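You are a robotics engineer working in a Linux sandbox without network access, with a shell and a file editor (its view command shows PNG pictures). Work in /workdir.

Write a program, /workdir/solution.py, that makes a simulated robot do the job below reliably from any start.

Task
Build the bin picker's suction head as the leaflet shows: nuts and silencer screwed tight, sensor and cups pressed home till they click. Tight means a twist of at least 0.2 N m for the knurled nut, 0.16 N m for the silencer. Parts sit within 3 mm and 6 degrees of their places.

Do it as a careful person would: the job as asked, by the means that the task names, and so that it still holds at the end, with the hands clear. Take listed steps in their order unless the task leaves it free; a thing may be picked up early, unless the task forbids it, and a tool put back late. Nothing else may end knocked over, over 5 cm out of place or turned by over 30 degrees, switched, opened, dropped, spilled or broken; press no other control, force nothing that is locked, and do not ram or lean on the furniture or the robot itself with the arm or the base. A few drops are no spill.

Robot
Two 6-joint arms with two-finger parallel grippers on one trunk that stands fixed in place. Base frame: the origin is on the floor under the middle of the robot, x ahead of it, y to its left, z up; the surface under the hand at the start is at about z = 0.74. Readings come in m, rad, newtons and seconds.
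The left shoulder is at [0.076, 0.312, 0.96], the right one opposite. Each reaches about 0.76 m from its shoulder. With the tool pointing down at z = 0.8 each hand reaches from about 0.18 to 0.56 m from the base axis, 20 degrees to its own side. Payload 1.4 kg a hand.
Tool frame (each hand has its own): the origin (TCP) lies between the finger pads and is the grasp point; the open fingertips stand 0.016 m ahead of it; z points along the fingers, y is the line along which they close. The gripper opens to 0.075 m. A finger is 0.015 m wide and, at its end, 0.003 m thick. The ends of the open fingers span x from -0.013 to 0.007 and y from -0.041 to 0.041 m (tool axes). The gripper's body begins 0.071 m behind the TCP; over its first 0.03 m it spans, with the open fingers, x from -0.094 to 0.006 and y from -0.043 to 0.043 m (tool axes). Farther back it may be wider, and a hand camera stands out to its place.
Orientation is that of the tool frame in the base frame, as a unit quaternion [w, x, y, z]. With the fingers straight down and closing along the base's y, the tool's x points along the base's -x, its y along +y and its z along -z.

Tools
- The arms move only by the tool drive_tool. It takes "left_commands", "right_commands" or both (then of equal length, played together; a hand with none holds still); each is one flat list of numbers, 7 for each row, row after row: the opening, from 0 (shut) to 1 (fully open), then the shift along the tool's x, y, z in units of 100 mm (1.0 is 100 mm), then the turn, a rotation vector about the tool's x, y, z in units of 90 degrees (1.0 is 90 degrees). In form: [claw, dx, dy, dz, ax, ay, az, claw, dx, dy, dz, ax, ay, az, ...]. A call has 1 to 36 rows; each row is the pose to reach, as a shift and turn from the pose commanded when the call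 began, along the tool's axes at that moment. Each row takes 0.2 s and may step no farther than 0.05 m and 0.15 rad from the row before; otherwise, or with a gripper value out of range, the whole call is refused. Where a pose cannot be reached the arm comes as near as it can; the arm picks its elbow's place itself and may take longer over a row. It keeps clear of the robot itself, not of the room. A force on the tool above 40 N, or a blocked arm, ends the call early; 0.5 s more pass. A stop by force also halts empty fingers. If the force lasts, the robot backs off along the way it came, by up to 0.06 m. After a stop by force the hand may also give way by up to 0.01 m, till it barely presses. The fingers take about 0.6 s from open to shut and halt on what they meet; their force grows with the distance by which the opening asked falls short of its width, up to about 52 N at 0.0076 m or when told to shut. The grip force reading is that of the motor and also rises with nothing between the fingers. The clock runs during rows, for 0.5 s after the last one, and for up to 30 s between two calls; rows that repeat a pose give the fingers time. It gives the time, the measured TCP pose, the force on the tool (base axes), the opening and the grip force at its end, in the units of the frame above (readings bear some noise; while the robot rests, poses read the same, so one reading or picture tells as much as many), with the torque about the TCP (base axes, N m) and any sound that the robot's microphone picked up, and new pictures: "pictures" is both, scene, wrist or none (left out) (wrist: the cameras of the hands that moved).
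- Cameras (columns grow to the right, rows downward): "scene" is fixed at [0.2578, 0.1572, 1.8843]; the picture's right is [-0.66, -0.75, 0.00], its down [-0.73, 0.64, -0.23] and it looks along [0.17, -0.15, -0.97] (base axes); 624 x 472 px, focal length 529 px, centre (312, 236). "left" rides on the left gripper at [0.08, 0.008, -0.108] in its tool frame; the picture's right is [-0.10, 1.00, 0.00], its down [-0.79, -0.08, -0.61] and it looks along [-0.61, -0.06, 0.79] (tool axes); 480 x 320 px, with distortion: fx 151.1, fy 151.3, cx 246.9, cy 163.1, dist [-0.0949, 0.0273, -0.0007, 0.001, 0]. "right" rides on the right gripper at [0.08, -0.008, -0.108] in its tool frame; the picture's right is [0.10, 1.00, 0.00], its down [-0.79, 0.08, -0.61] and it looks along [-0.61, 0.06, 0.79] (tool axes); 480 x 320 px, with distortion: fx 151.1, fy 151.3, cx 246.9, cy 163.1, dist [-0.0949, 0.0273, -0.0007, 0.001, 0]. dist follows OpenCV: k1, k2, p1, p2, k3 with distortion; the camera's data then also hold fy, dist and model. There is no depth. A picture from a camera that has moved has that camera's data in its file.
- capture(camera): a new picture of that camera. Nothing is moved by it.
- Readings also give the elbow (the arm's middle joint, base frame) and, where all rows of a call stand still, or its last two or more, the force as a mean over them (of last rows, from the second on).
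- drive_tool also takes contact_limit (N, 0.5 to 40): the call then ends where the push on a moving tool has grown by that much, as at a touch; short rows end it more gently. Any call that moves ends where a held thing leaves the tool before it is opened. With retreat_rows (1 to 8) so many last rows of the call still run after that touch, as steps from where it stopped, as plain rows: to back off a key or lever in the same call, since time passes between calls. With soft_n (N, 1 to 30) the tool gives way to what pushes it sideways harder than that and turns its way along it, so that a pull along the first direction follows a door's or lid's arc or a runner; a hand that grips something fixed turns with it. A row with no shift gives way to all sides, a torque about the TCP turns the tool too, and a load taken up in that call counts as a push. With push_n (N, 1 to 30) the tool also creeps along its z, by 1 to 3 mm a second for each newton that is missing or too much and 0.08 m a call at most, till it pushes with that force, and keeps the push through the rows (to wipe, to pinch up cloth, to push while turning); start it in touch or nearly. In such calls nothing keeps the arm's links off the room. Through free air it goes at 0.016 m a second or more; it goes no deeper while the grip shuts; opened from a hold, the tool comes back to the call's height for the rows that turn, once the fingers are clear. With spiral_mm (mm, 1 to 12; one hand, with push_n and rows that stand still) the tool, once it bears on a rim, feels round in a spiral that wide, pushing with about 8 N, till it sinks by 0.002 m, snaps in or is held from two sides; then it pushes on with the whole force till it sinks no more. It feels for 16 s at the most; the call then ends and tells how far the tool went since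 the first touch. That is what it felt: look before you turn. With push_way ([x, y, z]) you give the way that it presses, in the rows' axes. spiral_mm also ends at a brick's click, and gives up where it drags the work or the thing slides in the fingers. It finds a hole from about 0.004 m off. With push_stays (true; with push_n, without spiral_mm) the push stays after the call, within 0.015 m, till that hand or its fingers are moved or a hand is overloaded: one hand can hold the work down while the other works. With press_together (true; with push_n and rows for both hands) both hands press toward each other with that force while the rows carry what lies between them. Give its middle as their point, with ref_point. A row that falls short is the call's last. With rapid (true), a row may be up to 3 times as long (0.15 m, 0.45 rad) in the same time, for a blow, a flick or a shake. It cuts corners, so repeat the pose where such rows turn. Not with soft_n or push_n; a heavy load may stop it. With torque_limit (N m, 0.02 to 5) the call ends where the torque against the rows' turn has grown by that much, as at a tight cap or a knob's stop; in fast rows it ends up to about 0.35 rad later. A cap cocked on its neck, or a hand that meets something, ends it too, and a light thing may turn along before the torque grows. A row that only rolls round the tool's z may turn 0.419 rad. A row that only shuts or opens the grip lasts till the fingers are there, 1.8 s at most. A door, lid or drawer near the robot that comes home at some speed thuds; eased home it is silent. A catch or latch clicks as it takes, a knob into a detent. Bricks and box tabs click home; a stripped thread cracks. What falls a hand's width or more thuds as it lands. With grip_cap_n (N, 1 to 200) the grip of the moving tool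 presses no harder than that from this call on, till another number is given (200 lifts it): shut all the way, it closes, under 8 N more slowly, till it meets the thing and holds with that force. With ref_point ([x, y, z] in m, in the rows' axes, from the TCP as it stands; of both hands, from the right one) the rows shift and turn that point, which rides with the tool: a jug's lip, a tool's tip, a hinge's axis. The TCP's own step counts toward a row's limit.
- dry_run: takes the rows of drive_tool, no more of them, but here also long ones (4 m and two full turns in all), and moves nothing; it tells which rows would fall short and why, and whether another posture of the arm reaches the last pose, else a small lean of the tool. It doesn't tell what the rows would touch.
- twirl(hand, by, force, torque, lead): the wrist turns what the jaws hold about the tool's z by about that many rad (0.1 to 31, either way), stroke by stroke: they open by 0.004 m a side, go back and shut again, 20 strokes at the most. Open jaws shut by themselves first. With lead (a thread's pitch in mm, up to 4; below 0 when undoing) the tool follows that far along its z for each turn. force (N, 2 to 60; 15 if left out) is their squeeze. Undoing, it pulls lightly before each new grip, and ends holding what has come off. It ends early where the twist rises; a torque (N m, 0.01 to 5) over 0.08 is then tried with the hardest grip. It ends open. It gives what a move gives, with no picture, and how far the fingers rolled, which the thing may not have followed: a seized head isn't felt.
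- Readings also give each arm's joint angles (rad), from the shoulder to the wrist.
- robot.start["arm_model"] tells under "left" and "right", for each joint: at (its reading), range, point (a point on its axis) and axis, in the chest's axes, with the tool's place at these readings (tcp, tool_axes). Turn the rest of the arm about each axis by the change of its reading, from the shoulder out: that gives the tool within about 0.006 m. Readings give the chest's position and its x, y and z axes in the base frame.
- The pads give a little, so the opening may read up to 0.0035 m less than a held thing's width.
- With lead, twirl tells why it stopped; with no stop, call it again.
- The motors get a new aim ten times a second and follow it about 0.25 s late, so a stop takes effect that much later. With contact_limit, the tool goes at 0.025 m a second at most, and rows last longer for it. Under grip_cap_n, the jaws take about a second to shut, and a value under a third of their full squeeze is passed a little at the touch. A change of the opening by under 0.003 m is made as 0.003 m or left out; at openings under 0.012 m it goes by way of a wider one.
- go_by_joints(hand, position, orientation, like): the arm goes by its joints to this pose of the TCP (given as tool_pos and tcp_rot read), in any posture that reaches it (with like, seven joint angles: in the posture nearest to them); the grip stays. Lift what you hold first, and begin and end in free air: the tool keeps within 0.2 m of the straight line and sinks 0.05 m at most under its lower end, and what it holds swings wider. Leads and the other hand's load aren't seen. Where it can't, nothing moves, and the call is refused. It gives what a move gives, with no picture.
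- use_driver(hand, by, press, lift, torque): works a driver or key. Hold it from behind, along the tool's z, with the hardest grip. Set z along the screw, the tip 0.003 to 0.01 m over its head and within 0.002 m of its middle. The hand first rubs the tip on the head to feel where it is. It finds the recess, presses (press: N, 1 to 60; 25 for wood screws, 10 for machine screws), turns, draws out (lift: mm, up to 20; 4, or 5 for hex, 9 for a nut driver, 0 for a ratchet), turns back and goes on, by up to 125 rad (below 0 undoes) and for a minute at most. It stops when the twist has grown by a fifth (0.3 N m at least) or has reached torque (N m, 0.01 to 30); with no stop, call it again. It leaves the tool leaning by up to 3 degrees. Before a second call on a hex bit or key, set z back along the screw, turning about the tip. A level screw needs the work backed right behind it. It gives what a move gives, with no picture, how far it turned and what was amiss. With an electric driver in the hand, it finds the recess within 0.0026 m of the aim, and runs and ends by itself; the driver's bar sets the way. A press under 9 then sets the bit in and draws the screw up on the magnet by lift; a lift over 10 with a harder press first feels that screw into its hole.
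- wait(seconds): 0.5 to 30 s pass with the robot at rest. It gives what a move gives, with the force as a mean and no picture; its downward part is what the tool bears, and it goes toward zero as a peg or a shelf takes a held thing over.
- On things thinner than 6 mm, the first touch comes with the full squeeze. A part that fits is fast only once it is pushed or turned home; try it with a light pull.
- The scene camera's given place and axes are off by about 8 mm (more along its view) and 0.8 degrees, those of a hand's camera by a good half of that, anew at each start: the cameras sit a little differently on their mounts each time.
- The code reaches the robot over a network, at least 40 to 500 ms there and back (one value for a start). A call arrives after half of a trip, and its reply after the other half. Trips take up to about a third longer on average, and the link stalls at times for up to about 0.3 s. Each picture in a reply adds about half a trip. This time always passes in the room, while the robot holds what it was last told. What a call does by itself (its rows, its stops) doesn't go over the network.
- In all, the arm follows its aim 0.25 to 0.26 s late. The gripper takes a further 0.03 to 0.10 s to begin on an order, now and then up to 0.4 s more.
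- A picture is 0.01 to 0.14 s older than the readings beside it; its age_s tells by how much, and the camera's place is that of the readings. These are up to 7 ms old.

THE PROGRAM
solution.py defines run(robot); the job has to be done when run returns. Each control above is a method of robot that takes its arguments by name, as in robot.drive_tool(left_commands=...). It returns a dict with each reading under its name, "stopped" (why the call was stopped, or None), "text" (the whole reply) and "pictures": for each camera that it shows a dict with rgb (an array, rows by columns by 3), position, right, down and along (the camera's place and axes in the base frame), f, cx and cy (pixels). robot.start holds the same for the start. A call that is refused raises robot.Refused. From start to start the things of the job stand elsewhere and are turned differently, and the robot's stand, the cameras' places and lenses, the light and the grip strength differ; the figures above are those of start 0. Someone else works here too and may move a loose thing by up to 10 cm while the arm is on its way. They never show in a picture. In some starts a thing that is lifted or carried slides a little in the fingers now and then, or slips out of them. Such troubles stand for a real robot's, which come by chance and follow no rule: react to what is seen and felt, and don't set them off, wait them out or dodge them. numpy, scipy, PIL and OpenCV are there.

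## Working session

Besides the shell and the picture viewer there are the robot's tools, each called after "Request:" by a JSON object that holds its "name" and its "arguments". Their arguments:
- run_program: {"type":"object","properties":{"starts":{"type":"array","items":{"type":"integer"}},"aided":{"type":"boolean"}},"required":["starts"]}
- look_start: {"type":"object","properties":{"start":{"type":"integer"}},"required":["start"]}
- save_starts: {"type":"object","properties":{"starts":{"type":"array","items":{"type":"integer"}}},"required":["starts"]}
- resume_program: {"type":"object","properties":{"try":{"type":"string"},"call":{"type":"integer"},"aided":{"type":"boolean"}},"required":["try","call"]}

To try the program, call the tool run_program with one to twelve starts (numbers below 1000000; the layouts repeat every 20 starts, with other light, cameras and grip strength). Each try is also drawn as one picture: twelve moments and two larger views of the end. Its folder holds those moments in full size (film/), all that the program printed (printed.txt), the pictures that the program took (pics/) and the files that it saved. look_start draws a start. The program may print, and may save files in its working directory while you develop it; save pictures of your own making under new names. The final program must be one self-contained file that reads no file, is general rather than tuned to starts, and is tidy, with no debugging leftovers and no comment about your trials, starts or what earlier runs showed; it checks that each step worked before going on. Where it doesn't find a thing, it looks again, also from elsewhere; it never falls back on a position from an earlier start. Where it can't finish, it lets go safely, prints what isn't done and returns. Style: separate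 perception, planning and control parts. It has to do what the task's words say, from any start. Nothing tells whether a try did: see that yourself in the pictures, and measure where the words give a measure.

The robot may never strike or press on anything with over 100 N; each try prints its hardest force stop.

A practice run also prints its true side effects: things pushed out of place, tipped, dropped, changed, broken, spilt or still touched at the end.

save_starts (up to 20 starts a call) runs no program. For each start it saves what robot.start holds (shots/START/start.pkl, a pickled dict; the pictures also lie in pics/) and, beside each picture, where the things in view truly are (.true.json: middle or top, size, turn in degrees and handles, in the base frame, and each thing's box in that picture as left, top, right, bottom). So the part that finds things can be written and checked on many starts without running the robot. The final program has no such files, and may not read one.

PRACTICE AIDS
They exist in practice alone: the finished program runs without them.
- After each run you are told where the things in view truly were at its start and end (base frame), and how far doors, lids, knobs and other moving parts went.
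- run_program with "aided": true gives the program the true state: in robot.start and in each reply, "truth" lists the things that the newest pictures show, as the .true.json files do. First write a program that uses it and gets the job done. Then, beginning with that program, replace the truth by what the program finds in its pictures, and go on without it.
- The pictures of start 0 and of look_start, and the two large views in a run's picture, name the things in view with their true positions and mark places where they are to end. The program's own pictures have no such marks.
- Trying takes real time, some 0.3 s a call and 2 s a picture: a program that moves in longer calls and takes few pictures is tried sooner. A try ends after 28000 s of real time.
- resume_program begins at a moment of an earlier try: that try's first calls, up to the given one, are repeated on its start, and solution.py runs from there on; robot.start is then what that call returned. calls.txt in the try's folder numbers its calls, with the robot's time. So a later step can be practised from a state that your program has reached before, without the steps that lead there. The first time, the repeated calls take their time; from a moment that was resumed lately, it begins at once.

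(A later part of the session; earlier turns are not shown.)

View /workdir/v/c.png

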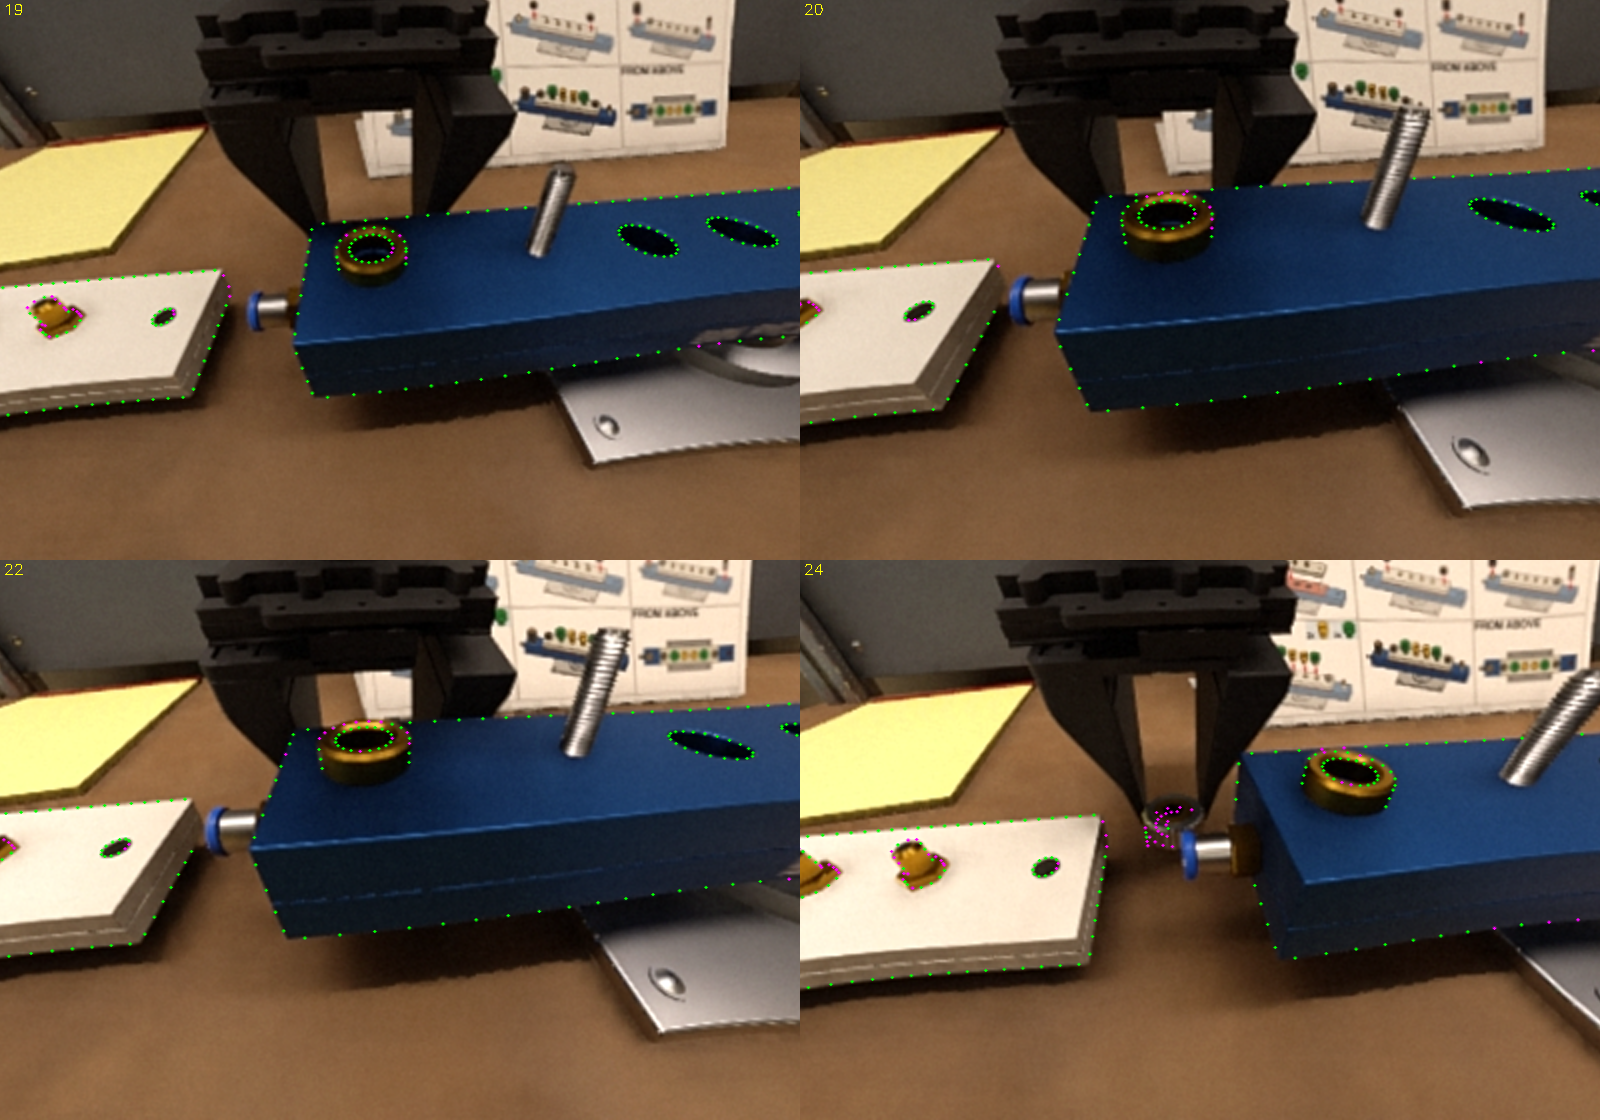

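```bash
cd /workdir; wc -l src/*; cat src/g_job.py
```

```text
  106 src/a_geometry.py
  219 src/b_models.py
  264 src/c_tracking.py
  153 src/d_bench.py
  249 src/e_planning.py
  126 src/f_control.py
  483 src/g_job.py
 1600 total
# ======================================================================================
# The job
# ======================================================================================

class Part:
    """How a kind of thing is held and fitted.

    The jaws pinch it at a height over its foot, where it has a width, with a squeeze under which it may give.
    Its foot meets the hole or pin at the height mouth on the manifold, is led in by depth and ends at the
    height seat. A screwed thing is tight at the twist (N m).
    """

    def __init__(self, pinch, width, squeeze, weight, mouth, depth, seat, finish, twist=0.0, give=0.0):
        self.pinch, self.width, self.squeeze, self.weight, self.give = pinch, width, squeeze, weight, give
        self.mouth, self.depth, self.seat, self.finish, self.twist = mouth, depth, seat, finish, twist

    def fills(self, opening):
        return -4.2 - self.give < opening - self.width < 1.8


PARTS = {
    'nozzle': Part(36, 13, 200, 0.3, PORT_TOP, 6, DECK - 16, 'drop'),
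    'filter': Part(24, 18, 25, 0.0, DECK, 5, DECK - 16, 'drop'),
    'gasket': Part(-1, 19, 200, 0.5, STUD_TOP, 19, DECK, 'drop'),
    'plate': Part(22.5, 49, 200, 2.5, STUD_TOP, 26, DECK + 4, 'drop'),
    'nut': Part(13, 28, 200, 0.2, STUD_TOP, 2.5, DECK + 20, 'screw', 0.2),
    'silencer': Part(31, 32, 200, 0.2, PORT_TOP, 1.5, DECK, 'screw', 0.16),
    'sensor': Part(40, 18, 200, 0.3, DECK, 5, DECK - 16, 'press'),
    'small cup': Part(32, 27, 25, 0.0, DECK + 34, 5, DECK + 24, 'press', give=11),
    'large cup': Part(32, 36, 25, 0.0, DECK + 34, 5, DECK + 24, 'press', give=14),
}
PITCH = 1.25
LEAFLET = [('nozzle', PORT), *[('filter', y) for y in POCKETS[::-1]], ('gasket', 0), ('plate', 0),
           *[('nut', y) for y in STUDS[::-1]], ('silencer', PORT), ('sensor', SOCKET),
           ('small cup', -20), ('small cup', 20), ('large cup', -60), ('large cup', 60)]
# Where a thing is tried in turn, along the hand's heading and across it, from where its hole should be.
PECKS = ((0, 0), (0, 0), (1.3, 0), (-1.3, 0), (2.6, 0), (-2.6, 0), (0.6, 1.1), (-0.6, -1.1), (-0.6, 1.1), (0.6, -1.1),
         (3.9, 0), (-3.9, 0), (2, 1.1), (-2, -1.1), (-2, 1.1), (2, -1.1))
# Places to look from with the left hand (the right one mirrors them): x, y, heading and lean in degrees.
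STATIONS = ((435, 100, -20, 18), (450, 320, 0, 18))
MORE_STATIONS = ((560, 340, -70, 20), (545, 160, -25, 30), (340, 140, -20, 0), (400, 440, 20, 15))


class Way:
    """A plan for one hand to move a thing: its cost, the grasp, and the lean and headings at the far end."""

    def __init__(self, hand, cost, grasp, lean=None, headings=None):
        self.hand, self.cost, self.grasp, self.lean, self.headings = hand, cost, grasp, lean, headings

    @property
    def heading(self):
        return None if self.headings is None else np.mean(self.headings)


class Job:
    EASY = 9.0      # the cost up to which a plan is taken without weighing others
    HARD = 120.0    # the cost beyond which it is not tried

    def __init__(self, robot):
        self.robot = robot
        self.hands = [Hand(robot, 'left'), Hand(robot, 'right')]
        self.bench = Bench()
        self.to_do = list(LEAFLET)

    def on_manifold(self, y, z):
        return self.bench.one('manifold').T @ pose((0, y, z))

    def other_hand(self, hand):
        return self.hands[hand is self.hands[0]]

    # ---- moving ----------------------------------------------------------------------

    def station(self, hand, x, y, heading, lean):
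        side = np.sign(hand.arm.base[1])
        return within_reach(hand.arm, pose((x, side * y, TABLE + 210), tool_axes(side * heading * DEG, lean * DEG)))

    def park(self, hand):
        goal = self.station(hand, 340, 420, 10, 15)
        if norm(hand.true[:3, 3] - goal[:3, 3]) > 50:
            self.move(hand, goal, picture=False)

    def move(self, hand, goal, opening=None, picture=True):
        """Up, over the things and down to the goal."""
        points = hand_points(opening or hand.width, hand.load, hand.grip)
        start = within_reach(hand.arm, shifted(hand.true, UP * 16 * (hand.true[2, 3] < TABLE + 150)), 0.03)
        way = route(hand.arm, start, goal, points, self.bench.others(hand.load))
        legs = [Leg(T, opening=opening, step=25 if hand.load else 45) for T in way[:-1]]
        hand.travel([Leg(start, step=8), *legs, Leg(goal, opening=opening, step=20, rest=1)], picture)

    def go(self, hand, goal, opening=None):
        self.park(self.other_hand(hand))
        self.move(hand, goal, opening)

    def settle(self, hand, goal, look, within, tries):
        """Moves to the goal (a function, as looks refine it) till the camera shows the hand there."""
        for _ in range(tries):
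            hand.travel([Leg(goal(), step=6, rest=1)], picture=True)
            look()
            off = difference(hand.true, goal())
            if norm(off[:2]) < within[0] and abs(off[2]) < within[1] and norm(off[3:]) < 1.2 * DEG:
                return

    # ---- looking ---------------------------------------------------------------------

    def survey(self):
        """Calibrates both hand cameras and maps the bench."""
        views, pictures = {}, {}
        for hand in self.hands:
            self.move(hand, self.station(hand, 340, 420, 10, 15), Hand.FULL)
            hand.gain = table_gain([hand.view((0,) * 6)])
            pictures[hand] = [hand.picture]
            hand.mount = fit_mount(pictures[hand], hand.mount, hand.width, hand.gain)
        for stations in (STATIONS, MORE_STATIONS):
            for hand in self.hands:
                for station in stations:
                    self.go(hand, self.station(hand, *station))
                    views[hand.view((8, 8, 8, 0.05, 0.05, 0.05))] = hand
                    pictures[hand].append(hand.picture)
                hand.mount = fit_mount(pictures[hand], hand.mount, hand.width, hand.gain)
            placed = self.bench.survey(list(views))
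            if all(self.bench.all(kind) for kind in FIXTURES):
                break
        else:
            raise Trouble('the manifold, the rack and the tray are not all to be seen')
        for view in placed:
            views[view].seen_at(view)
        self.search()

    def search(self, place=None):
        """Looks from one station after another, first over the place, till nothing is missing."""
        stations = [(hand, self.station(hand, *station)) for station in (*MORE_STATIONS[:1], *STATIONS, *MORE_STATIONS[1:])
                    for hand in self.hands]
        if place is not None:
            hand = min(self.hands, key=lambda hand: norm(hand.arm.base - place))
            heading = hand.arm.bearing(place)
            over = pose(np.r_[place[:2], TABLE + 170] - rot(UP * heading)[:, 0] * 40, tool_axes(heading, 20 * DEG))
            stations = [(hand, within_reach(hand.arm, over))] + sorted(stations, key=lambda pair: norm(pair[1][:3, 3] - place))
        views = []
        for hand, T in stations:
            if not self.bench.missing():
                return
            self.go(hand, T, Hand.FULL)
            if self.bench.look(hand):
                views = views[-2:] + [self.bench.last_view]
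                self.bench.seek(views)
        if self.bench.missing():
            raise Trouble(f"the {' and the '.join(self.bench.missing())} cannot be found")

    def lose(self, thing, why):
        self.bench.things.remove(thing)
        raise Lost(f'the {thing.kind} {why}', thing.place)

    def sight(self, hand, thing, doubt):
        """Locates a standing thing afresh. Returns how well it showed; one that is hidden is taken on trust."""
        if self.bench.hides(hand, thing):
            return float(bool(self.bench.look(hand)))
        floor = thing.place[2]
        shown = self.bench.look(hand, {thing: (doubt, doubt, 0.8, 0, 0, 0.006 * doubt * thing.long)}).get(thing, 0)
        thing.T = shifted(thing.T, UP * (floor - thing.place[2]))
        return shown

    def look_with_load(self, hand):
        """Locates the hand, and its load, which may have slid in the fingers."""
        self.bench.look(hand)
        doubt = (2, 0.3, 2, 0.02, 0.04, 0.02) if hand.load.long else (0.2, 0.2, 1.5, 0, 0.005, 0)
        shown, grip = self.bench.inspect_load(hand, doubt)
        for slide in (3, 6, 9, -3) if shown < 0.8 else ():
            other = self.bench.inspect_load(hand, doubt, slide)
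            if other[0] > shown + 0.05:
                shown, grip = other
        if shown < 0.3:
            other = self.bench.inspect_load(hand, (3, 0.5, 6, 0.02, 0.15, 0.02), reaches=(12, 8, 5, 3, 2, 1.5))
            if other[0] > 0.65:
                shown, grip = other
        if shown > 0.3:
            hand.grip = grip
            hand.put(hand.true)
        return shown

    # ---- choosing a way --------------------------------------------------------------

    def plan_way(self, hand, thing, foot, screwed=False):
        part, obstacles = PARTS[thing.kind], self.bench.others(thing)
        if thing.long:
            obstacles = [other for other in obstacles if other.kind != 'filter']
            return Way(hand, *plan_long_transfer(hand.arm, thing, foot, UP * part.pinch, part.width + 16, obstacles))
        source, target = thing.place + UP * part.pinch, foot[:3, 3] + UP * part.pinch
        if screwed:
            return Way(hand, *plan_screwing(hand.arm, source, target, part.width + 13, obstacles))
        return Way(hand, *plan_transfer(hand.arm, source, target, (part.width + 13, part.width + 8), obstacles))

    def best_way(self, thing, foot, screwed=False):
        return min((self.plan_way(hand, thing, foot, screwed) for hand in self.hands), key=lambda way: way.cost)

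    def free_spot(self, thing):
        """A clear place on the table that both hands reach."""
        def cost(spot):
            crowding = sum(max(90 - span_to(other, spot), 0) for other in self.bench.others(thing))
            return norm(spot[:2] - (400, 0)) + 4 * crowding
        return pose(min((np.array([x, y, TABLE]) for x in range(340, 470, 15) for y in range(-150, 151, 15)), key=cost))

    # ---- taking and leaving ----------------------------------------------------------

    def approach(self, way, thing):
        """Brings the open jaws round the thing."""
        if way.cost > self.HARD:
            raise Trouble(f'the {thing.kind} is out of reach')
        hand, relative = way.hand, inverse(thing.T) @ way.grasp
        self.go(hand, shifted(way.grasp, UP * 30), PARTS[thing.kind].width + (16 if thing.long else 13))
        if (thing.long or self.sight(hand, thing, 1.2) < 0.5) and self.sight(hand, thing, 4) < 0.3:
            self.lose(thing, 'is not where it was')
        self.settle(hand, lambda: thing.T @ relative, lambda: self.sight(hand, thing, 0.6), (1.7, 1.8), 4)

    def pick(self, way, thing):
        hand, part = way.hand, PARTS[thing.kind]
        self.approach(way, thing)
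        hand.follow([Leg(opening=0, rest=3)], picture=True, grip_cap_n=part.squeeze)
        self.sight(hand, thing, 2 if thing.long else 0.5)
        if not part.fills(hand.width):
            raise Trouble(f'the jaws closed to {hand.width:.0f} mm on the {thing.kind}')
        grip = inverse(hand.true) @ thing.T
        pinch = carry(grip, (0, 0, part.pinch))
        hand.hold(thing, twisted(grip, np.r_[0, -pinch[1], 0, np.cross(grip[:3, 2], grip[:3, 2] * [1, 0, 1])], pinch), part.weight)
        thing.rest = thing.T

    def holding_at(self, hand, foot, heading=None):
        """The tool's pose that puts the load's foot at a pose; a round load may be turned to the heading."""
        T = foot @ inverse(hand.grip)
        return T if heading is None else turned(T, wrap(heading - yaw_of(T)), foot[:3, 3])

    def release(self, hand, room):
        """Eases off, opens the jaws and lifts the hand clear."""
        width = max(hand.width, PARTS[hand.load.kind].width - 1.5) if hand.load else hand.width
        hand.let_go()
        hand.follow([Leg(hand.true, step=15, rest=1), Leg(opening=width + room, rest=2),
                     Leg(shifted(hand.true, UP * 28), step=10, rest=1)], picture=True)

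    def set_down(self, hand, foot, heading):
        thing = hand.load
        self.go(hand, self.holding_at(hand, shifted(foot, UP * 20), heading))
        self.look_with_load(hand)
        self.settle(hand, lambda: self.holding_at(hand, shifted(foot, UP * 6), heading), lambda: self.look_with_load(hand), (3, 3), 2)
        hand.follow([Leg(self.holding_at(hand, foot, heading), -UP, step=2.5, rest=1)])
        thing.T = foot
        self.release(hand, 16 if thing.long else 20)
        if self.sight(hand, thing, 4) < 0.3:
            self.lose(thing, 'does not stand where it was set down')

    def draw_out(self, thing, heading, foot):
        """Reaches over the manifold and slides the thing along the table to the foot."""
        hand, part = min(self.hands, key=lambda hand: norm(hand.arm.base - thing.place)), PARTS[thing.kind]
        plan = plan_reach_over(hand.arm, thing.place + UP * part.pinch, heading, part.width + 13, self.bench.others(thing))
        self.pick(Way(hand, *plan), thing)
        hand.follow([Leg(shifted(hand.true, foot[:3, 3] + UP * 2 - thing.place), step=5, rest=1)], picture=True)
        self.bench.look(hand)
        thing.T = shifted(thing.T, UP * (TABLE - thing.place[2]))
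        self.release(hand, 10)

    def clear_behind(self):
        """Brings out what stands behind the manifold, before more parts on it bar the way."""
        manifold = self.bench.one('manifold').T
        across = manifold if manifold[0, 0] > 0 else turned(manifold, np.pi, manifold[:3, 3])
        for thing in [thing for thing in self.bench.things if not (thing.long or thing.fitted)]:
            x, y, _ = carry(inverse(across), thing.place)
            if x > 25 and abs(y) < 192:
                spot = self.free_spot(thing)
                way = self.best_way(thing, spot)
                if way.cost < self.HARD / 3:
                    self.pick(way, thing)
                    self.set_down(way.hand, spot, way.heading)
                else:
                    self.draw_out(thing, yaw_of(across), across @ pose((x, np.copysign(205, y), 0)))

    def fetch(self, thing, foot, screwed):
        """Takes the thing with a hand that can bring it to the foot; the other hand may first move it nearer."""
        way = self.best_way(thing, foot, screwed)
        if way.cost > self.EASY and not thing.long:
            spot = self.free_spot(thing)
            first, start = self.best_way(thing, spot), thing.T
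            thing.T = spot
            second, thing.T = self.best_way(thing, foot, screwed), start
            if max(first.cost, second.cost) < way.cost - 3:
                self.pick(first, thing)
                self.set_down(first.hand, spot, first.heading)
                way = self.best_way(thing, foot, screwed)
        self.pick(way, thing)
        return way

    # ---- fitting ---------------------------------------------------------------------

    def enter(self, hand, mouth, heading, wanted):
        """Brings the load's foot depth below the mouth (a pose) of its hole or pin, pecking till it finds it."""
        def at(height):
            return self.holding_at(hand, shifted(mouth, UP * height + aside), heading)

        def sunk():
            self.look_with_load(hand)
            return mouth[2, 3] - hand.load.place[2]

        aside, push = np.zeros(3), -UP * (2 if hand.load.long else 2.5)
        self.go(hand, at(20))
        self.look_with_load(hand)
        for along, across in PECKS:
            aside = rot(UP * yaw_of(hand.true)) @ (along, across, 0)
            self.settle(hand, lambda: at(6), lambda: self.look_with_load(hand), (1.05, 4), 4)
            hand.follow([Leg(at(-1), step=2.5), Leg(at(-2), push, step=4, rest=1)], picture=True)
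            reached, depth = sunk(), min(wanted, 10)
            if min(1.2, depth / 2) < reached < depth - 1:
                hand.follow([Leg(at(-depth), push, step=4, rest=1)], picture=True)
                reached = sunk()
            if reached > min(depth - 1, 7):
                return
            hand.follow([Leg(shifted(hand.true, UP * 14), step=6)])
        raise Trouble(f'the {hand.load.kind} does not go in')

    def lower(self, hand, mouth, depth):
        """Lowers a long load along its pins, no farther than leaves the fingers room to open."""
        def at(depth):
            return self.holding_at(hand, shifted(mouth, -UP * depth))

        points, others = np.r_[gripper_points(hand.width), gripper_points(hand.width + 14)], self.bench.others(hand.load)
        while gaps(carry(at(depth), points), near(others, mouth[:3, 3], 100)).min() < 3.5:
            depth -= 0.5
        self.settle(hand, lambda: at(depth), lambda: self.look_with_load(hand), (4, 1.8), 3)

    def press_home(self, hand, seat, heading):
        """Gives the held thing short pushes, each firmer than the last, till it clicks."""
        clicks, T = hand.clicks, self.holding_at(hand, seat, heading)
        push = 0.15 * rot(UP * yaw_of(T))[:, 0] - UP
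        for force in (20, 23, 26, 29):
            ease_off = Leg(T, 2 * push, step=25, rest=1)
            try:
                hand.follow([Leg(T, 3 * push, step=8), Leg(T, force * push, step=25, rest=1), ease_off], picture=True)
            except Stopped:
                hand.follow([ease_off], picture=True)
            self.bench.look(hand)
            if hand.clicks > clicks:
                return
        raise Trouble(f'the {hand.load.kind} does not click home')

    def start_thread(self, way, seat):
        """Gives the held thing, which stands on its thread, a first turn, from which on it counts as fitted."""
        hand, thing = way.hand, way.hand.load
        place = np.r_[seat[:2, 3], carry(hand.true, PINCH)[2]]
        hand.follow(turning(place, way.lean, way.heading, way.headings[1], -UP * 2.5), picture=True, grip_cap_n=35)
        self.bench.look(hand)
        hand.let_go()
        thing.T, thing.fitted = pose(np.r_[seat[:2, 3], thing.place[2]]), True

    def screw_down(self, way, thing, seat):
        """Turns the thing between the jaws stroke by stroke till it is tight."""
        hand, part, (first, last) = way.hand, PARTS[thing.kind], way.headings
        place = seat[:3, 3] + UP * (part.pinch + 1)

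        def go_back(heading, look):
            hand.follow([Leg(hand.true), Leg(opening=part.width + 11, rest=1),
                         *turning(place, way.lean, yaw_of(hand.true), heading)], picture=look)
            if look:
                self.bench.look(hand, {thing: (0, 0, 3, 0, 0, 0)})

        drags = []
        for stroke in range(45):
            go_back(first, stroke % 4 == 0)
            # Fingers that turn on round a seated thing roll off it, so near the seat they turn in pieces.
            pieces = 1 if thing.place[2] > seat[2, 3] + 2.2 else int(np.ceil((first - last) / (15 * DEG)))
            headings, legs = np.linspace(first, last, pieces + 1), [Leg(opening=0, rest=3)]
            for start, end in zip(headings, headings[1:]):
                hand.follow(legs + turning(place, way.lean, start, end, -UP * 2 * (stroke < 5)), grip_cap_n=35)
                if not part.fills(hand.width):
                    self.lose(thing, 'has come off its thread')
                thing.T = shifted(thing.T, -UP * min(PITCH * (start - end) / (2 * np.pi), thing.place[2] - seat[2, 3]))
                legs, drags = [], drags + [hand.moment[2]]
                drag = max(np.median(drags), 0) if len(drags) > 2 else 0.05
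                if hand.moment[2] > drag + 0.12:
                    go_back(way.heading + 20 * DEG, True)
                    if self.tighten(way, place, drag, part):
                        return
                    break
        raise Trouble(f'the {thing.kind} does not get tight')

    def tighten(self, way, place, drag, part):
        """Turns on in small steps with the hardest grip. Returns whether the twist beyond the drag is enough."""
        hand, wanted, twists, headings = way.hand, part.twist, [], way.heading + np.arange(20, -21, -4) * DEG
        hand.follow([Leg(opening=0, rest=3)], grip_cap_n=200)
        for start, end in zip(headings, headings[1:]):
            hand.follow(turning(place, way.lean, start, end))
            twists.append(hand.moment[2] - drag)
            if twists[-1] > wanted + 0.15 or (len(twists) > 2 and min(twists[-3:]) > wanted + 0.05):
                return part.fills(hand.width)
        return False

    def check_seat(self, hand, thing, seat):
        """Makes sure from the picture that the thing which the hand has just left sits at its seat."""
        doubt = (0.6, 0.6, 3, 0.01, 0.01, 0.005) if thing.long else (0.4, 0.4, 3, 0, 0, 0)
        shown = []
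        for rise in (0, 35):
            if rise:
                hand.follow([Leg(within_reach(hand.arm, shifted(hand.true, UP * rise)), step=20, rest=1)], picture=True)
            thing.T = seat
            shown.append(self.bench.look(hand, {thing: doubt}).get(thing, 0) > 0.4)
            if shown[-1] and thing.place[2] < seat[2, 3] + 2.2:
                thing.T, thing.fitted = pose(np.r_[thing.place[:2], seat[2, 3]], rot(UP * yaw_of(thing.T))), True
                return
        if all(shown) and PARTS[thing.kind].finish != 'press':
            raise Trouble(f'the {thing.kind} stands too high')
        if not thing.fitted:
            self.lose(thing, 'does not sit in its place')
        thing.T = seat

    def choose(self, kind, y):
        """The thing for a place: the one that is there already, else the one that lies on the same side."""
        there = near(self.bench.all(kind), self.on_manifold(y, DECK)[:3, 3], 8)
        places = sorted(place for other, place in self.to_do if other == kind)
        loose = sorted((thing for thing in self.bench.all(kind) if not thing.fitted), key=lambda thing: thing.place[1])
        return there[0] if there else loose[places.index(y)]

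    def fit_part(self, kind, y):
        part, thing = PARTS[kind], self.choose(kind, y)
        seat, mouth = self.on_manifold(y, part.seat), self.on_manifold(y, part.mouth)
        if thing.fitted and part.finish != 'screw':
            return
        if thing.fitted:
            way = self.best_way(thing, seat, True)
            self.approach(way, thing)
        else:
            way = self.fetch(thing, shifted(mouth, -UP * (part.depth + 1)) if part.finish == 'drop' else seat, part.finish == 'screw')
            self.enter(way.hand, mouth, way.heading, part.depth)
        if thing.long:
            self.lower(way.hand, mouth, part.depth)
        elif part.finish == 'press':
            self.press_home(way.hand, seat, way.heading)
            thing.fitted = True
        elif part.finish == 'screw':
            if not thing.fitted:
                self.start_thread(way, seat)
            self.screw_down(way, thing, seat)
        self.release(way.hand, 14 if thing.long else 10)
        self.check_seat(way.hand, thing, seat)

    # ---- the whole -------------------------------------------------------------------

    def recover(self, place=None):
        """Frees the hands and finds again what has gone astray."""
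        for hand in self.hands:
            thing = hand.load
            if hand.emptied:
                place = thing.place
                self.bench.things.remove(thing)
                hand.let_go()
            elif thing:
                hand.travel([Leg(within_reach(hand.arm, shifted(hand.true, UP * 25), 0.03), step=6, rest=1)])
                self.set_down(hand, thing.rest if thing.long else self.free_spot(thing), None if thing.long else yaw_of(hand.true))
            elif hand.opening == 0:
                self.release(hand, 12)
        self.search(place)

    def build(self):
        if not self.bench.things:
            self.survey()
        setbacks, place = 0, None
        while self.to_do:
            try:
                if setbacks:
                    self.recover(place)
                self.clear_behind()
                self.fit_part(*self.to_do[0])
                self.to_do.pop(0)
                setbacks = 0
            except (Trouble, self.robot.Refused) as trouble:
                setbacks, place = setbacks + 1, getattr(trouble, 'place', None)
                if setbacks > 5:
                    raise
                print(f'Trying again, as {trouble}.')
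        for hand in self.hands:
            self.park(hand)


def run(robot):
    job = Job(robot)
    try:
        job.build()
    except (Trouble, robot.Refused) as trouble:
        print(f'Stopped, as {trouble}. Not done: {job.to_do}.')
```

```bash
cd /workdir; cat src/a_geometry.py src/b_models.py
```

```text
"""Builds the bin picker's suction head with two arms, guided by their wrist cameras.

Lengths are in millimetres, angles in radians unless named otherwise, poses are 4 x 4 matrices
in the robot's base frame.
"""
import cv2
import numpy as np
from scipy.spatial import ConvexHull
from scipy.spatial.transform import Rotation

DEG = np.pi / 180
UP = np.array([0.0, 0.0, 1.0])
TABLE = 740.0


class Trouble(Exception):
    """A step did not work."""


class Stopped(Trouble):
    """An arm did not get to the end of its move."""


class Lost(Trouble):
    """A thing is no longer at the place where it was believed to be."""

    def __init__(self, message, place):
        super().__init__(message)
        self.place = place


# ======================================================================================
# Geometry
# ======================================================================================

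def rot(vector):
    return cv2.Rodrigues(np.asarray(vector, float))[0]


def rotvec(matrix):
    return Rotation.from_matrix(matrix).as_rotvec()


def pose(place=(0, 0, 0), axes=np.eye(3)):
    T = np.eye(4)
    T[:3, :3], T[:3, 3] = axes, place
    return T


def inverse(T):
    return pose(-T[:3, :3].T @ T[:3, 3], T[:3, :3].T)


def carry(T, points):
    return np.asarray(points, float) @ T[:3, :3].T + T[:3, 3]


def shifted(T, shift):
    return pose(T[:3, 3] + shift, T[:3, :3])


def twisted(T, twist, pivot=None):
    """T turned by twist[3:] about the pivot (its own origin by default), then shifted by twist[:3]."""
    pivot = T[:3, 3] if pivot is None else pivot
    R = rot(twist[3:])
    return pose(pivot + R @ (T[:3, 3] - pivot) + twist[:3], R @ T[:3, :3])


def turned(T, angle, pivot):
    """T turned about the vertical through the pivot."""
    return twisted(T, np.r_[0, 0, 0, 0, 0, angle], pivot)


def difference(A, B):
    """The twist that takes B to A."""
    return np.r_[A[:3, 3] - B[:3, 3], rotvec(A[:3, :3] @ B[:3, :3].T)]


def norm(vector):
    return float(np.linalg.norm(vector))


def wrap(angle):
    return (angle + np.pi) % (2 * np.pi) - np.pi


def yaw_of(T):
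    return np.arctan2(-T[0, 1], T[1, 1])


def tilt_of(T):
    return np.arccos(np.clip(T[2, 2], -1, 1))


def tool_axes(heading, lean):
    """Fingers down, leaning forward along the heading, with the jaws closing level."""
    return rot(UP * heading) @ rot([0, -lean, 0]) @ np.diag([-1.0, 1.0, -1.0])


def between(A, B, step, turn):
    """Poses along the straight way from A (left out) to B."""
    twist = difference(B, A)
    n = int(max(1, np.ceil(norm(twist[:3]) / step), np.ceil(norm(twist[3:]) / turn)))
    return [twisted(A, twist * k / n) for k in range(1, n + 1)]


# ======================================================================================
# Shapes of the things. A shape has bounding planes (if it is solid) and yields edges as seen
# from an eye: points, their tangents, outward directions, a tint and whether each one shows.
# A tint is the mix of red, green and blue that is higher inside the edge than outside it.
# ======================================================================================

TINTS = dict(blue=(-1, 0, 1), red=(1, -1.4, 0), white=(0, 0, 1), green=(-1, 0.5, -0.2), yellow=(0, 1, -1),
             amber=(0.25, 0.4, -1), dark=(-1, 0, 0), brass=(0.4, -0.2, -1), hole=(-0.3, -0.5, -0.7),
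             bright=(0.3, 0.4, 0.4), grey=(-1, 0, 1), rim=(1, -0.4, 0), pale=(0, 1, 0))


def circle(n):
    angle = (np.arange(n) + 0.5) * 2 * np.pi / n
    outward = np.c_[np.cos(angle), np.sin(angle), np.zeros(n)]
    return outward, np.cross(UP, outward)


def segment(a, b, outward, tint, n, shows=True):
    way = b - a
    return (a + np.outer((np.arange(n) + 0.5) / n, way), np.tile(way / norm(way), (n, 1)),
            np.tile(outward, (n, 1)), tint, np.full(n, shows))


class Block:
    def __init__(self, low, high, tint=None, crease=None, foot=True):
        self.low, self.high = np.array(low, float), np.array(high, float)
        self.tint, self.crease, self.foot = tint, crease, foot
        self.planes = np.r_[np.c_[np.eye(3), -self.high], np.c_[-np.eye(3), self.low]]
        self.top = self.high[2]

    def edges(self, eye):
        found, axes = [], np.eye(3)
        for a in range(3 if self.tint else 0):
            b, c = (a + 1) % 3, (a + 2) % 3
            length = self.high[a] - self.low[a]
            for sb, sc in ((-1, -1), (-1, 1), (1, -1), (1, 1)):
                start = self.low.copy()
                start[b] = self.high[b] if sb > 0 else self.low[b]
                start[c] = self.high[c] if sc > 0 else self.low[c]
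                faces = int((eye[b] - start[b]) * sb > 0) + int((eye[c] - start[c]) * sc > 0)
                upper = a != 2 and start[2] == self.top
                outward, n = sb * axes[b] + sc * axes[c], int(np.clip(length / 6, 2, 44))
                if faces == 1 and (upper or self.foot):
                    found.append(segment(start, start + length * axes[a], outward, self.tint, n))
                elif faces == 2 and upper and self.crease:
                    found.append(segment(start, start + length * axes[a], outward * [1, 1, -1], self.crease, n))
        return found


class Round:
    """An upright cylinder or cone."""

    def __init__(self, y, z0, z1, r0, r1=None, tint=None, foot=False, cap=True, n=20):
        self.centre = np.array([0.0, y, 0.0])
        self.z0, self.top, self.r0, self.r1 = z0, z1, r0, r0 if r1 is None else r1
        self.tint, self.foot, self.cap = tint, foot, cap
        self.slope = (self.r0 - self.r1) / (z1 - z0)
        self.outward, self.tangent = circle(n)
        around = circle(16)[0][:, :2]
        sides = np.c_[around, np.full(16, self.slope), -around[:, 1] * y - 0.99 * r0 - self.slope * z0]
        self.planes = np.r_[sides / np.hypot(1, self.slope), [[0, 0, 1, -z1], [0, 0, -1, z0]]]

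    def edges(self, eye):
        if not self.tint:
            return []
        eye, found = eye - self.centre, []
        for z, r, up, wanted in ((self.top, self.r1, 1, self.cap), (self.z0, self.r0, -1, self.foot)):
            if wanted:
                rim = self.outward * r + UP * z
                facing = ((eye - rim) * (self.outward + self.slope * UP)).sum(1) > 0
                found.append((rim + self.centre, self.tangent, self.outward + up * UP, self.tint,
                              facing != ((eye[2] - z) * up > 0)))
        graze = (self.r0 - self.slope * (eye[2] - self.z0)) / max(np.hypot(eye[0], eye[1]), 1e-6)
        for side in (-1, 1) if abs(graze) < 1 else ():
            angle = np.arctan2(eye[1], eye[0]) + side * np.arccos(graze)
            out = np.array([np.cos(angle), np.sin(angle), 0])
            found.append(segment(self.centre + out * self.r0 + UP * self.z0, self.centre + out * self.r1 + UP * self.top,
                                 out, self.tint, int(np.clip((self.top - self.z0) / 2.5, 2, 8))))
        return found


class Ring:
    """A level circle on a face (tint inside, or outside if inward) or round a wall (tint away from wall's sign)."""
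    planes = None

    def __init__(self, y, z, r, tint, inward=False, wall=0, n=20):
        self.outward, self.tangent = circle(n)
        self.points = self.outward * r + [0, y, z]
        self.tint, self.inward, self.wall = tint, inward, wall

    def edges(self, eye):
        sight = eye - self.points
        if self.wall:
            facing = (sight * self.outward).sum(1) > 0.25 * np.linalg.norm(sight[:, :2], axis=1)
            return [(self.points, self.tangent, np.tile(UP * self.wall, (len(sight), 1)), self.tint, facing)]
        return [(self.points, self.tangent, -self.outward if self.inward else self.outward, self.tint, sight[:, 2] > 0)]


class Line:
    planes = None

    def __init__(self, a, b, outward, tint, n):
        self.edge = segment(np.array(a, float), np.array(b, float), outward, tint, n)

    def edges(self, eye):
        return [self.edge]


class Hull:
    def __init__(self, points):
        self.planes = np.unique(np.round(ConvexHull(np.array(points, float)).equations, 6), axis=0)

    def edges(self, eye):
        return []


# Every model has its origin at the middle of its foot and its long side along y.
DECK = 64.0
POCKETS = (-60, -20, 20, 60)
STUDS = (-104, 104)
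STUD_TOP = DECK + 30
PORT, PORT_TOP = 160, DECK + 7.6
SOCKET = -160
RACK_SLOTS = (-105, -63, -21, 21, 63, 105)

MODELS = {
    'manifold': [Block((-26.6, -181.7, 34.4), (26.6, 181.7, DECK), 'blue'),
                 *[Ring(y, DECK, 9.3, 'hole') for y in POCKETS], Ring(SOCKET, DECK, 9.1, 'hole'),
                 *[Round(y, DECK, STUD_TOP, 4) for y in STUDS],
                 Round(PORT, DECK, PORT_TOP, 10.7, tint='brass'), Ring(PORT, PORT_TOP, 6.7, 'dark'),
                 Block((-55, -81, 0), (55, 81, 5)), Round(0, 5, 34.4, 30), Block((-8, 181, 40), (8, 206, 57))],
    'rack': [Block((-25.7, -127.6, 0), (25.7, 127.6, 4), 'dark'),
             Block((-15.1, -120, 4), (15.1, 120, 11.9), 'dark', 'bright', foot=False)],
    'tray': [Block((-25.9, -115.1, 0), (25.9, 115.1, 5.1), 'dark')],
    'gasket': [Block((-28, -120, 0), (28, 120, 4), 'red'), *[Ring(y, 4, 10.3, 'rim', True, n=28) for y in POCKETS],
               *[Ring(y, 4, 4.5, 'rim', True, n=16) for y in STUDS]],
    'plate': [Block((-27.9, -120.2, 0), (27.9, 120.2, 16.2), 'white'), *[Ring(y, 16.2, 4.4, 'hole', n=12) for y in STUDS],
              *[Round(y, 19.2, 30, 4, tint='brass', n=8) for y in POCKETS],
              *[Round(y, 16.2, 19.2, 6, tint='brass', foot=True, n=12) for y in POCKETS]],
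    'filter': [Round(0, 0, 3.6, 8.6, tint='hole', foot=True, cap=False), Ring(0, 3.6, 8.6, 'bright', wall=-1),
               Round(0, 3.6, 22.3, 8.8, tint='pale', cap=False), Ring(0, 22.3, 8.6, 'bright', wall=1),
               Round(0, 22.3, 26, 8.8, 7.8, tint='hole')],
    'nozzle': [Round(0, 0, 40, 6.4, tint='brass', n=12), Ring(0, 40.5, 2.8, 'dark', n=10)],
    'sensor': [Round(0, 0, 37, 8.8), Round(0, 37, 44.3, 8.7, tint='yellow'), Ring(0, 37, 8.7, 'yellow', wall=-1),
               Ring(0, 44.4, 5.3, 'yellow', True, n=12)],
    'nut': [Round(0, 0, 4, 9), Round(0, 4, 15.3, 13.8, tint='grey', n=14), Ring(0, 15, 13.3, 'bright', wall=-1),
            Ring(0, 16.4, 8.9, 'brass'), Ring(0, 16.1, 4.2, 'dark', n=10)],
    'silencer': [Round(0, 0, 33, 15.7, tint='hole', foot=True), Round(0, 33, 35.5, 15.7, 14.3, tint='hole'),
                 Ring(0, 36, 10.9, 'rim')],
    'large cup': [Round(0, 0, 11, 8.8, tint='green', foot=True, cap=False), Round(0, 13, 33, 16),
                  Round(0, 33, 34, 18, tint='green', n=28)],
    'small cup': [Round(0, 0, 11, 8.8, tint='amber', foot=True, cap=False), Round(0, 13, 33, 12),
                  Round(0, 33, 34, 13.6, tint='amber', n=28)],
}


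HALF_LENGTHS = {'manifold': 200, 'rack': 128, 'tray': 115, 'gasket': 120, 'plate': 120}
FIXTURES = ('manifold', 'rack', 'tray')


class Thing:
    def __init__(self, kind, T, shapes=None):
        self.kind, self.T = kind, T
        self.shapes = MODELS[kind] if shapes is None else shapes
        self.rest = T           # where it was last taken from
        self.fitted = False     # it sits on the manifold

    @property
    def place(self):
        return self.T[:3, 3]

    @property
    def long(self):
        return self.kind in HALF_LENGTHS

    @property
    def height(self):
        return max(shape.top for shape in self.shapes if shape.planes is not None)


# The gripper in its tool frame. A finger's sections: z, back edge's x, thickness.
FINGER = ((16, -5, 3), (-4, -19, 5.6), (-16, -27, 8.4), (-30, -37, 15), (-46, -55, 21), (-66, -92, 23))
FINGER_FRONT = 7.0


def gripper_solids(width, margin=1.5):
    solids = [Block((-96, -47, -200), (8, 47, -60))]
    for side in (-1, 1):
        for sections in (FINGER[:3], FINGER[2:5], FINGER[4:]):
            solids.append(Hull([(x, side * (width / 2 + y), z + margin * (z > 0)) for z, back, thick in sections
                                for x in (back - margin, FINGER_FRONT + margin) for y in (-margin / 2, thick + margin)]))
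    return solids


def finger_outline(width):
    """The fingers' edges as their own camera sees them."""
    lines = []
    for side in (-1, 1):
        outer = [(FINGER_FRONT, side * (width / 2 + y), z)
                 for y, z in ((2.52, 14), (3.95, 6), (5.61, -4), (8.37, -16), (14.73, -30))]
        inner = [(x, side * width / 2, z) for x, z in ((-4.58, 14.5), (-14.29, 4), (-24.66, -12), (-35.82, -30))]
        lines += [Line(a, b, (0, side, 0), 'dark', 5) for a, b in zip(outer, outer[1:])]
        lines += [Line(a, b, (0, -side, 0), 'dark', 5) for a, b in zip(inner, inner[1:])]
        lines.append(Line((6, side * (width / 2 + 0.5), 16), (6, side * (width / 2 + 2), 16), UP, 'dark', 2))
    return lines


def gripper_points(width):
    """Points all over the fingers, the gripper's body and the camera, for clearance checks."""
    z, back, thick = np.array(FINGER[::-1], float).T
    points = []
    for level in (16, 13, 10, 6, 2, -3, -9, -16, -24, -33, -44, -55, -66):
        for x in np.linspace(np.interp(level, z, back), FINGER_FRONT, 4 if level > 0 else 7):
            points += [(x, side * (width / 2 + y), level) for side in (-1, 1) for y in (0, np.interp(level, z, thick))]
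    points += [(x, y, level) for x in np.linspace(-94, 8, 8) for y in np.linspace(-45, 45, 7) for level in (-66, -100)]
    points += [(x, y, level) for x in (30, 50, 65, 80, 96) for y in (-24, -8, 8, 24) for level in (-96 - 10 * (x < 60), -125)]
    return np.array(points, float)
```

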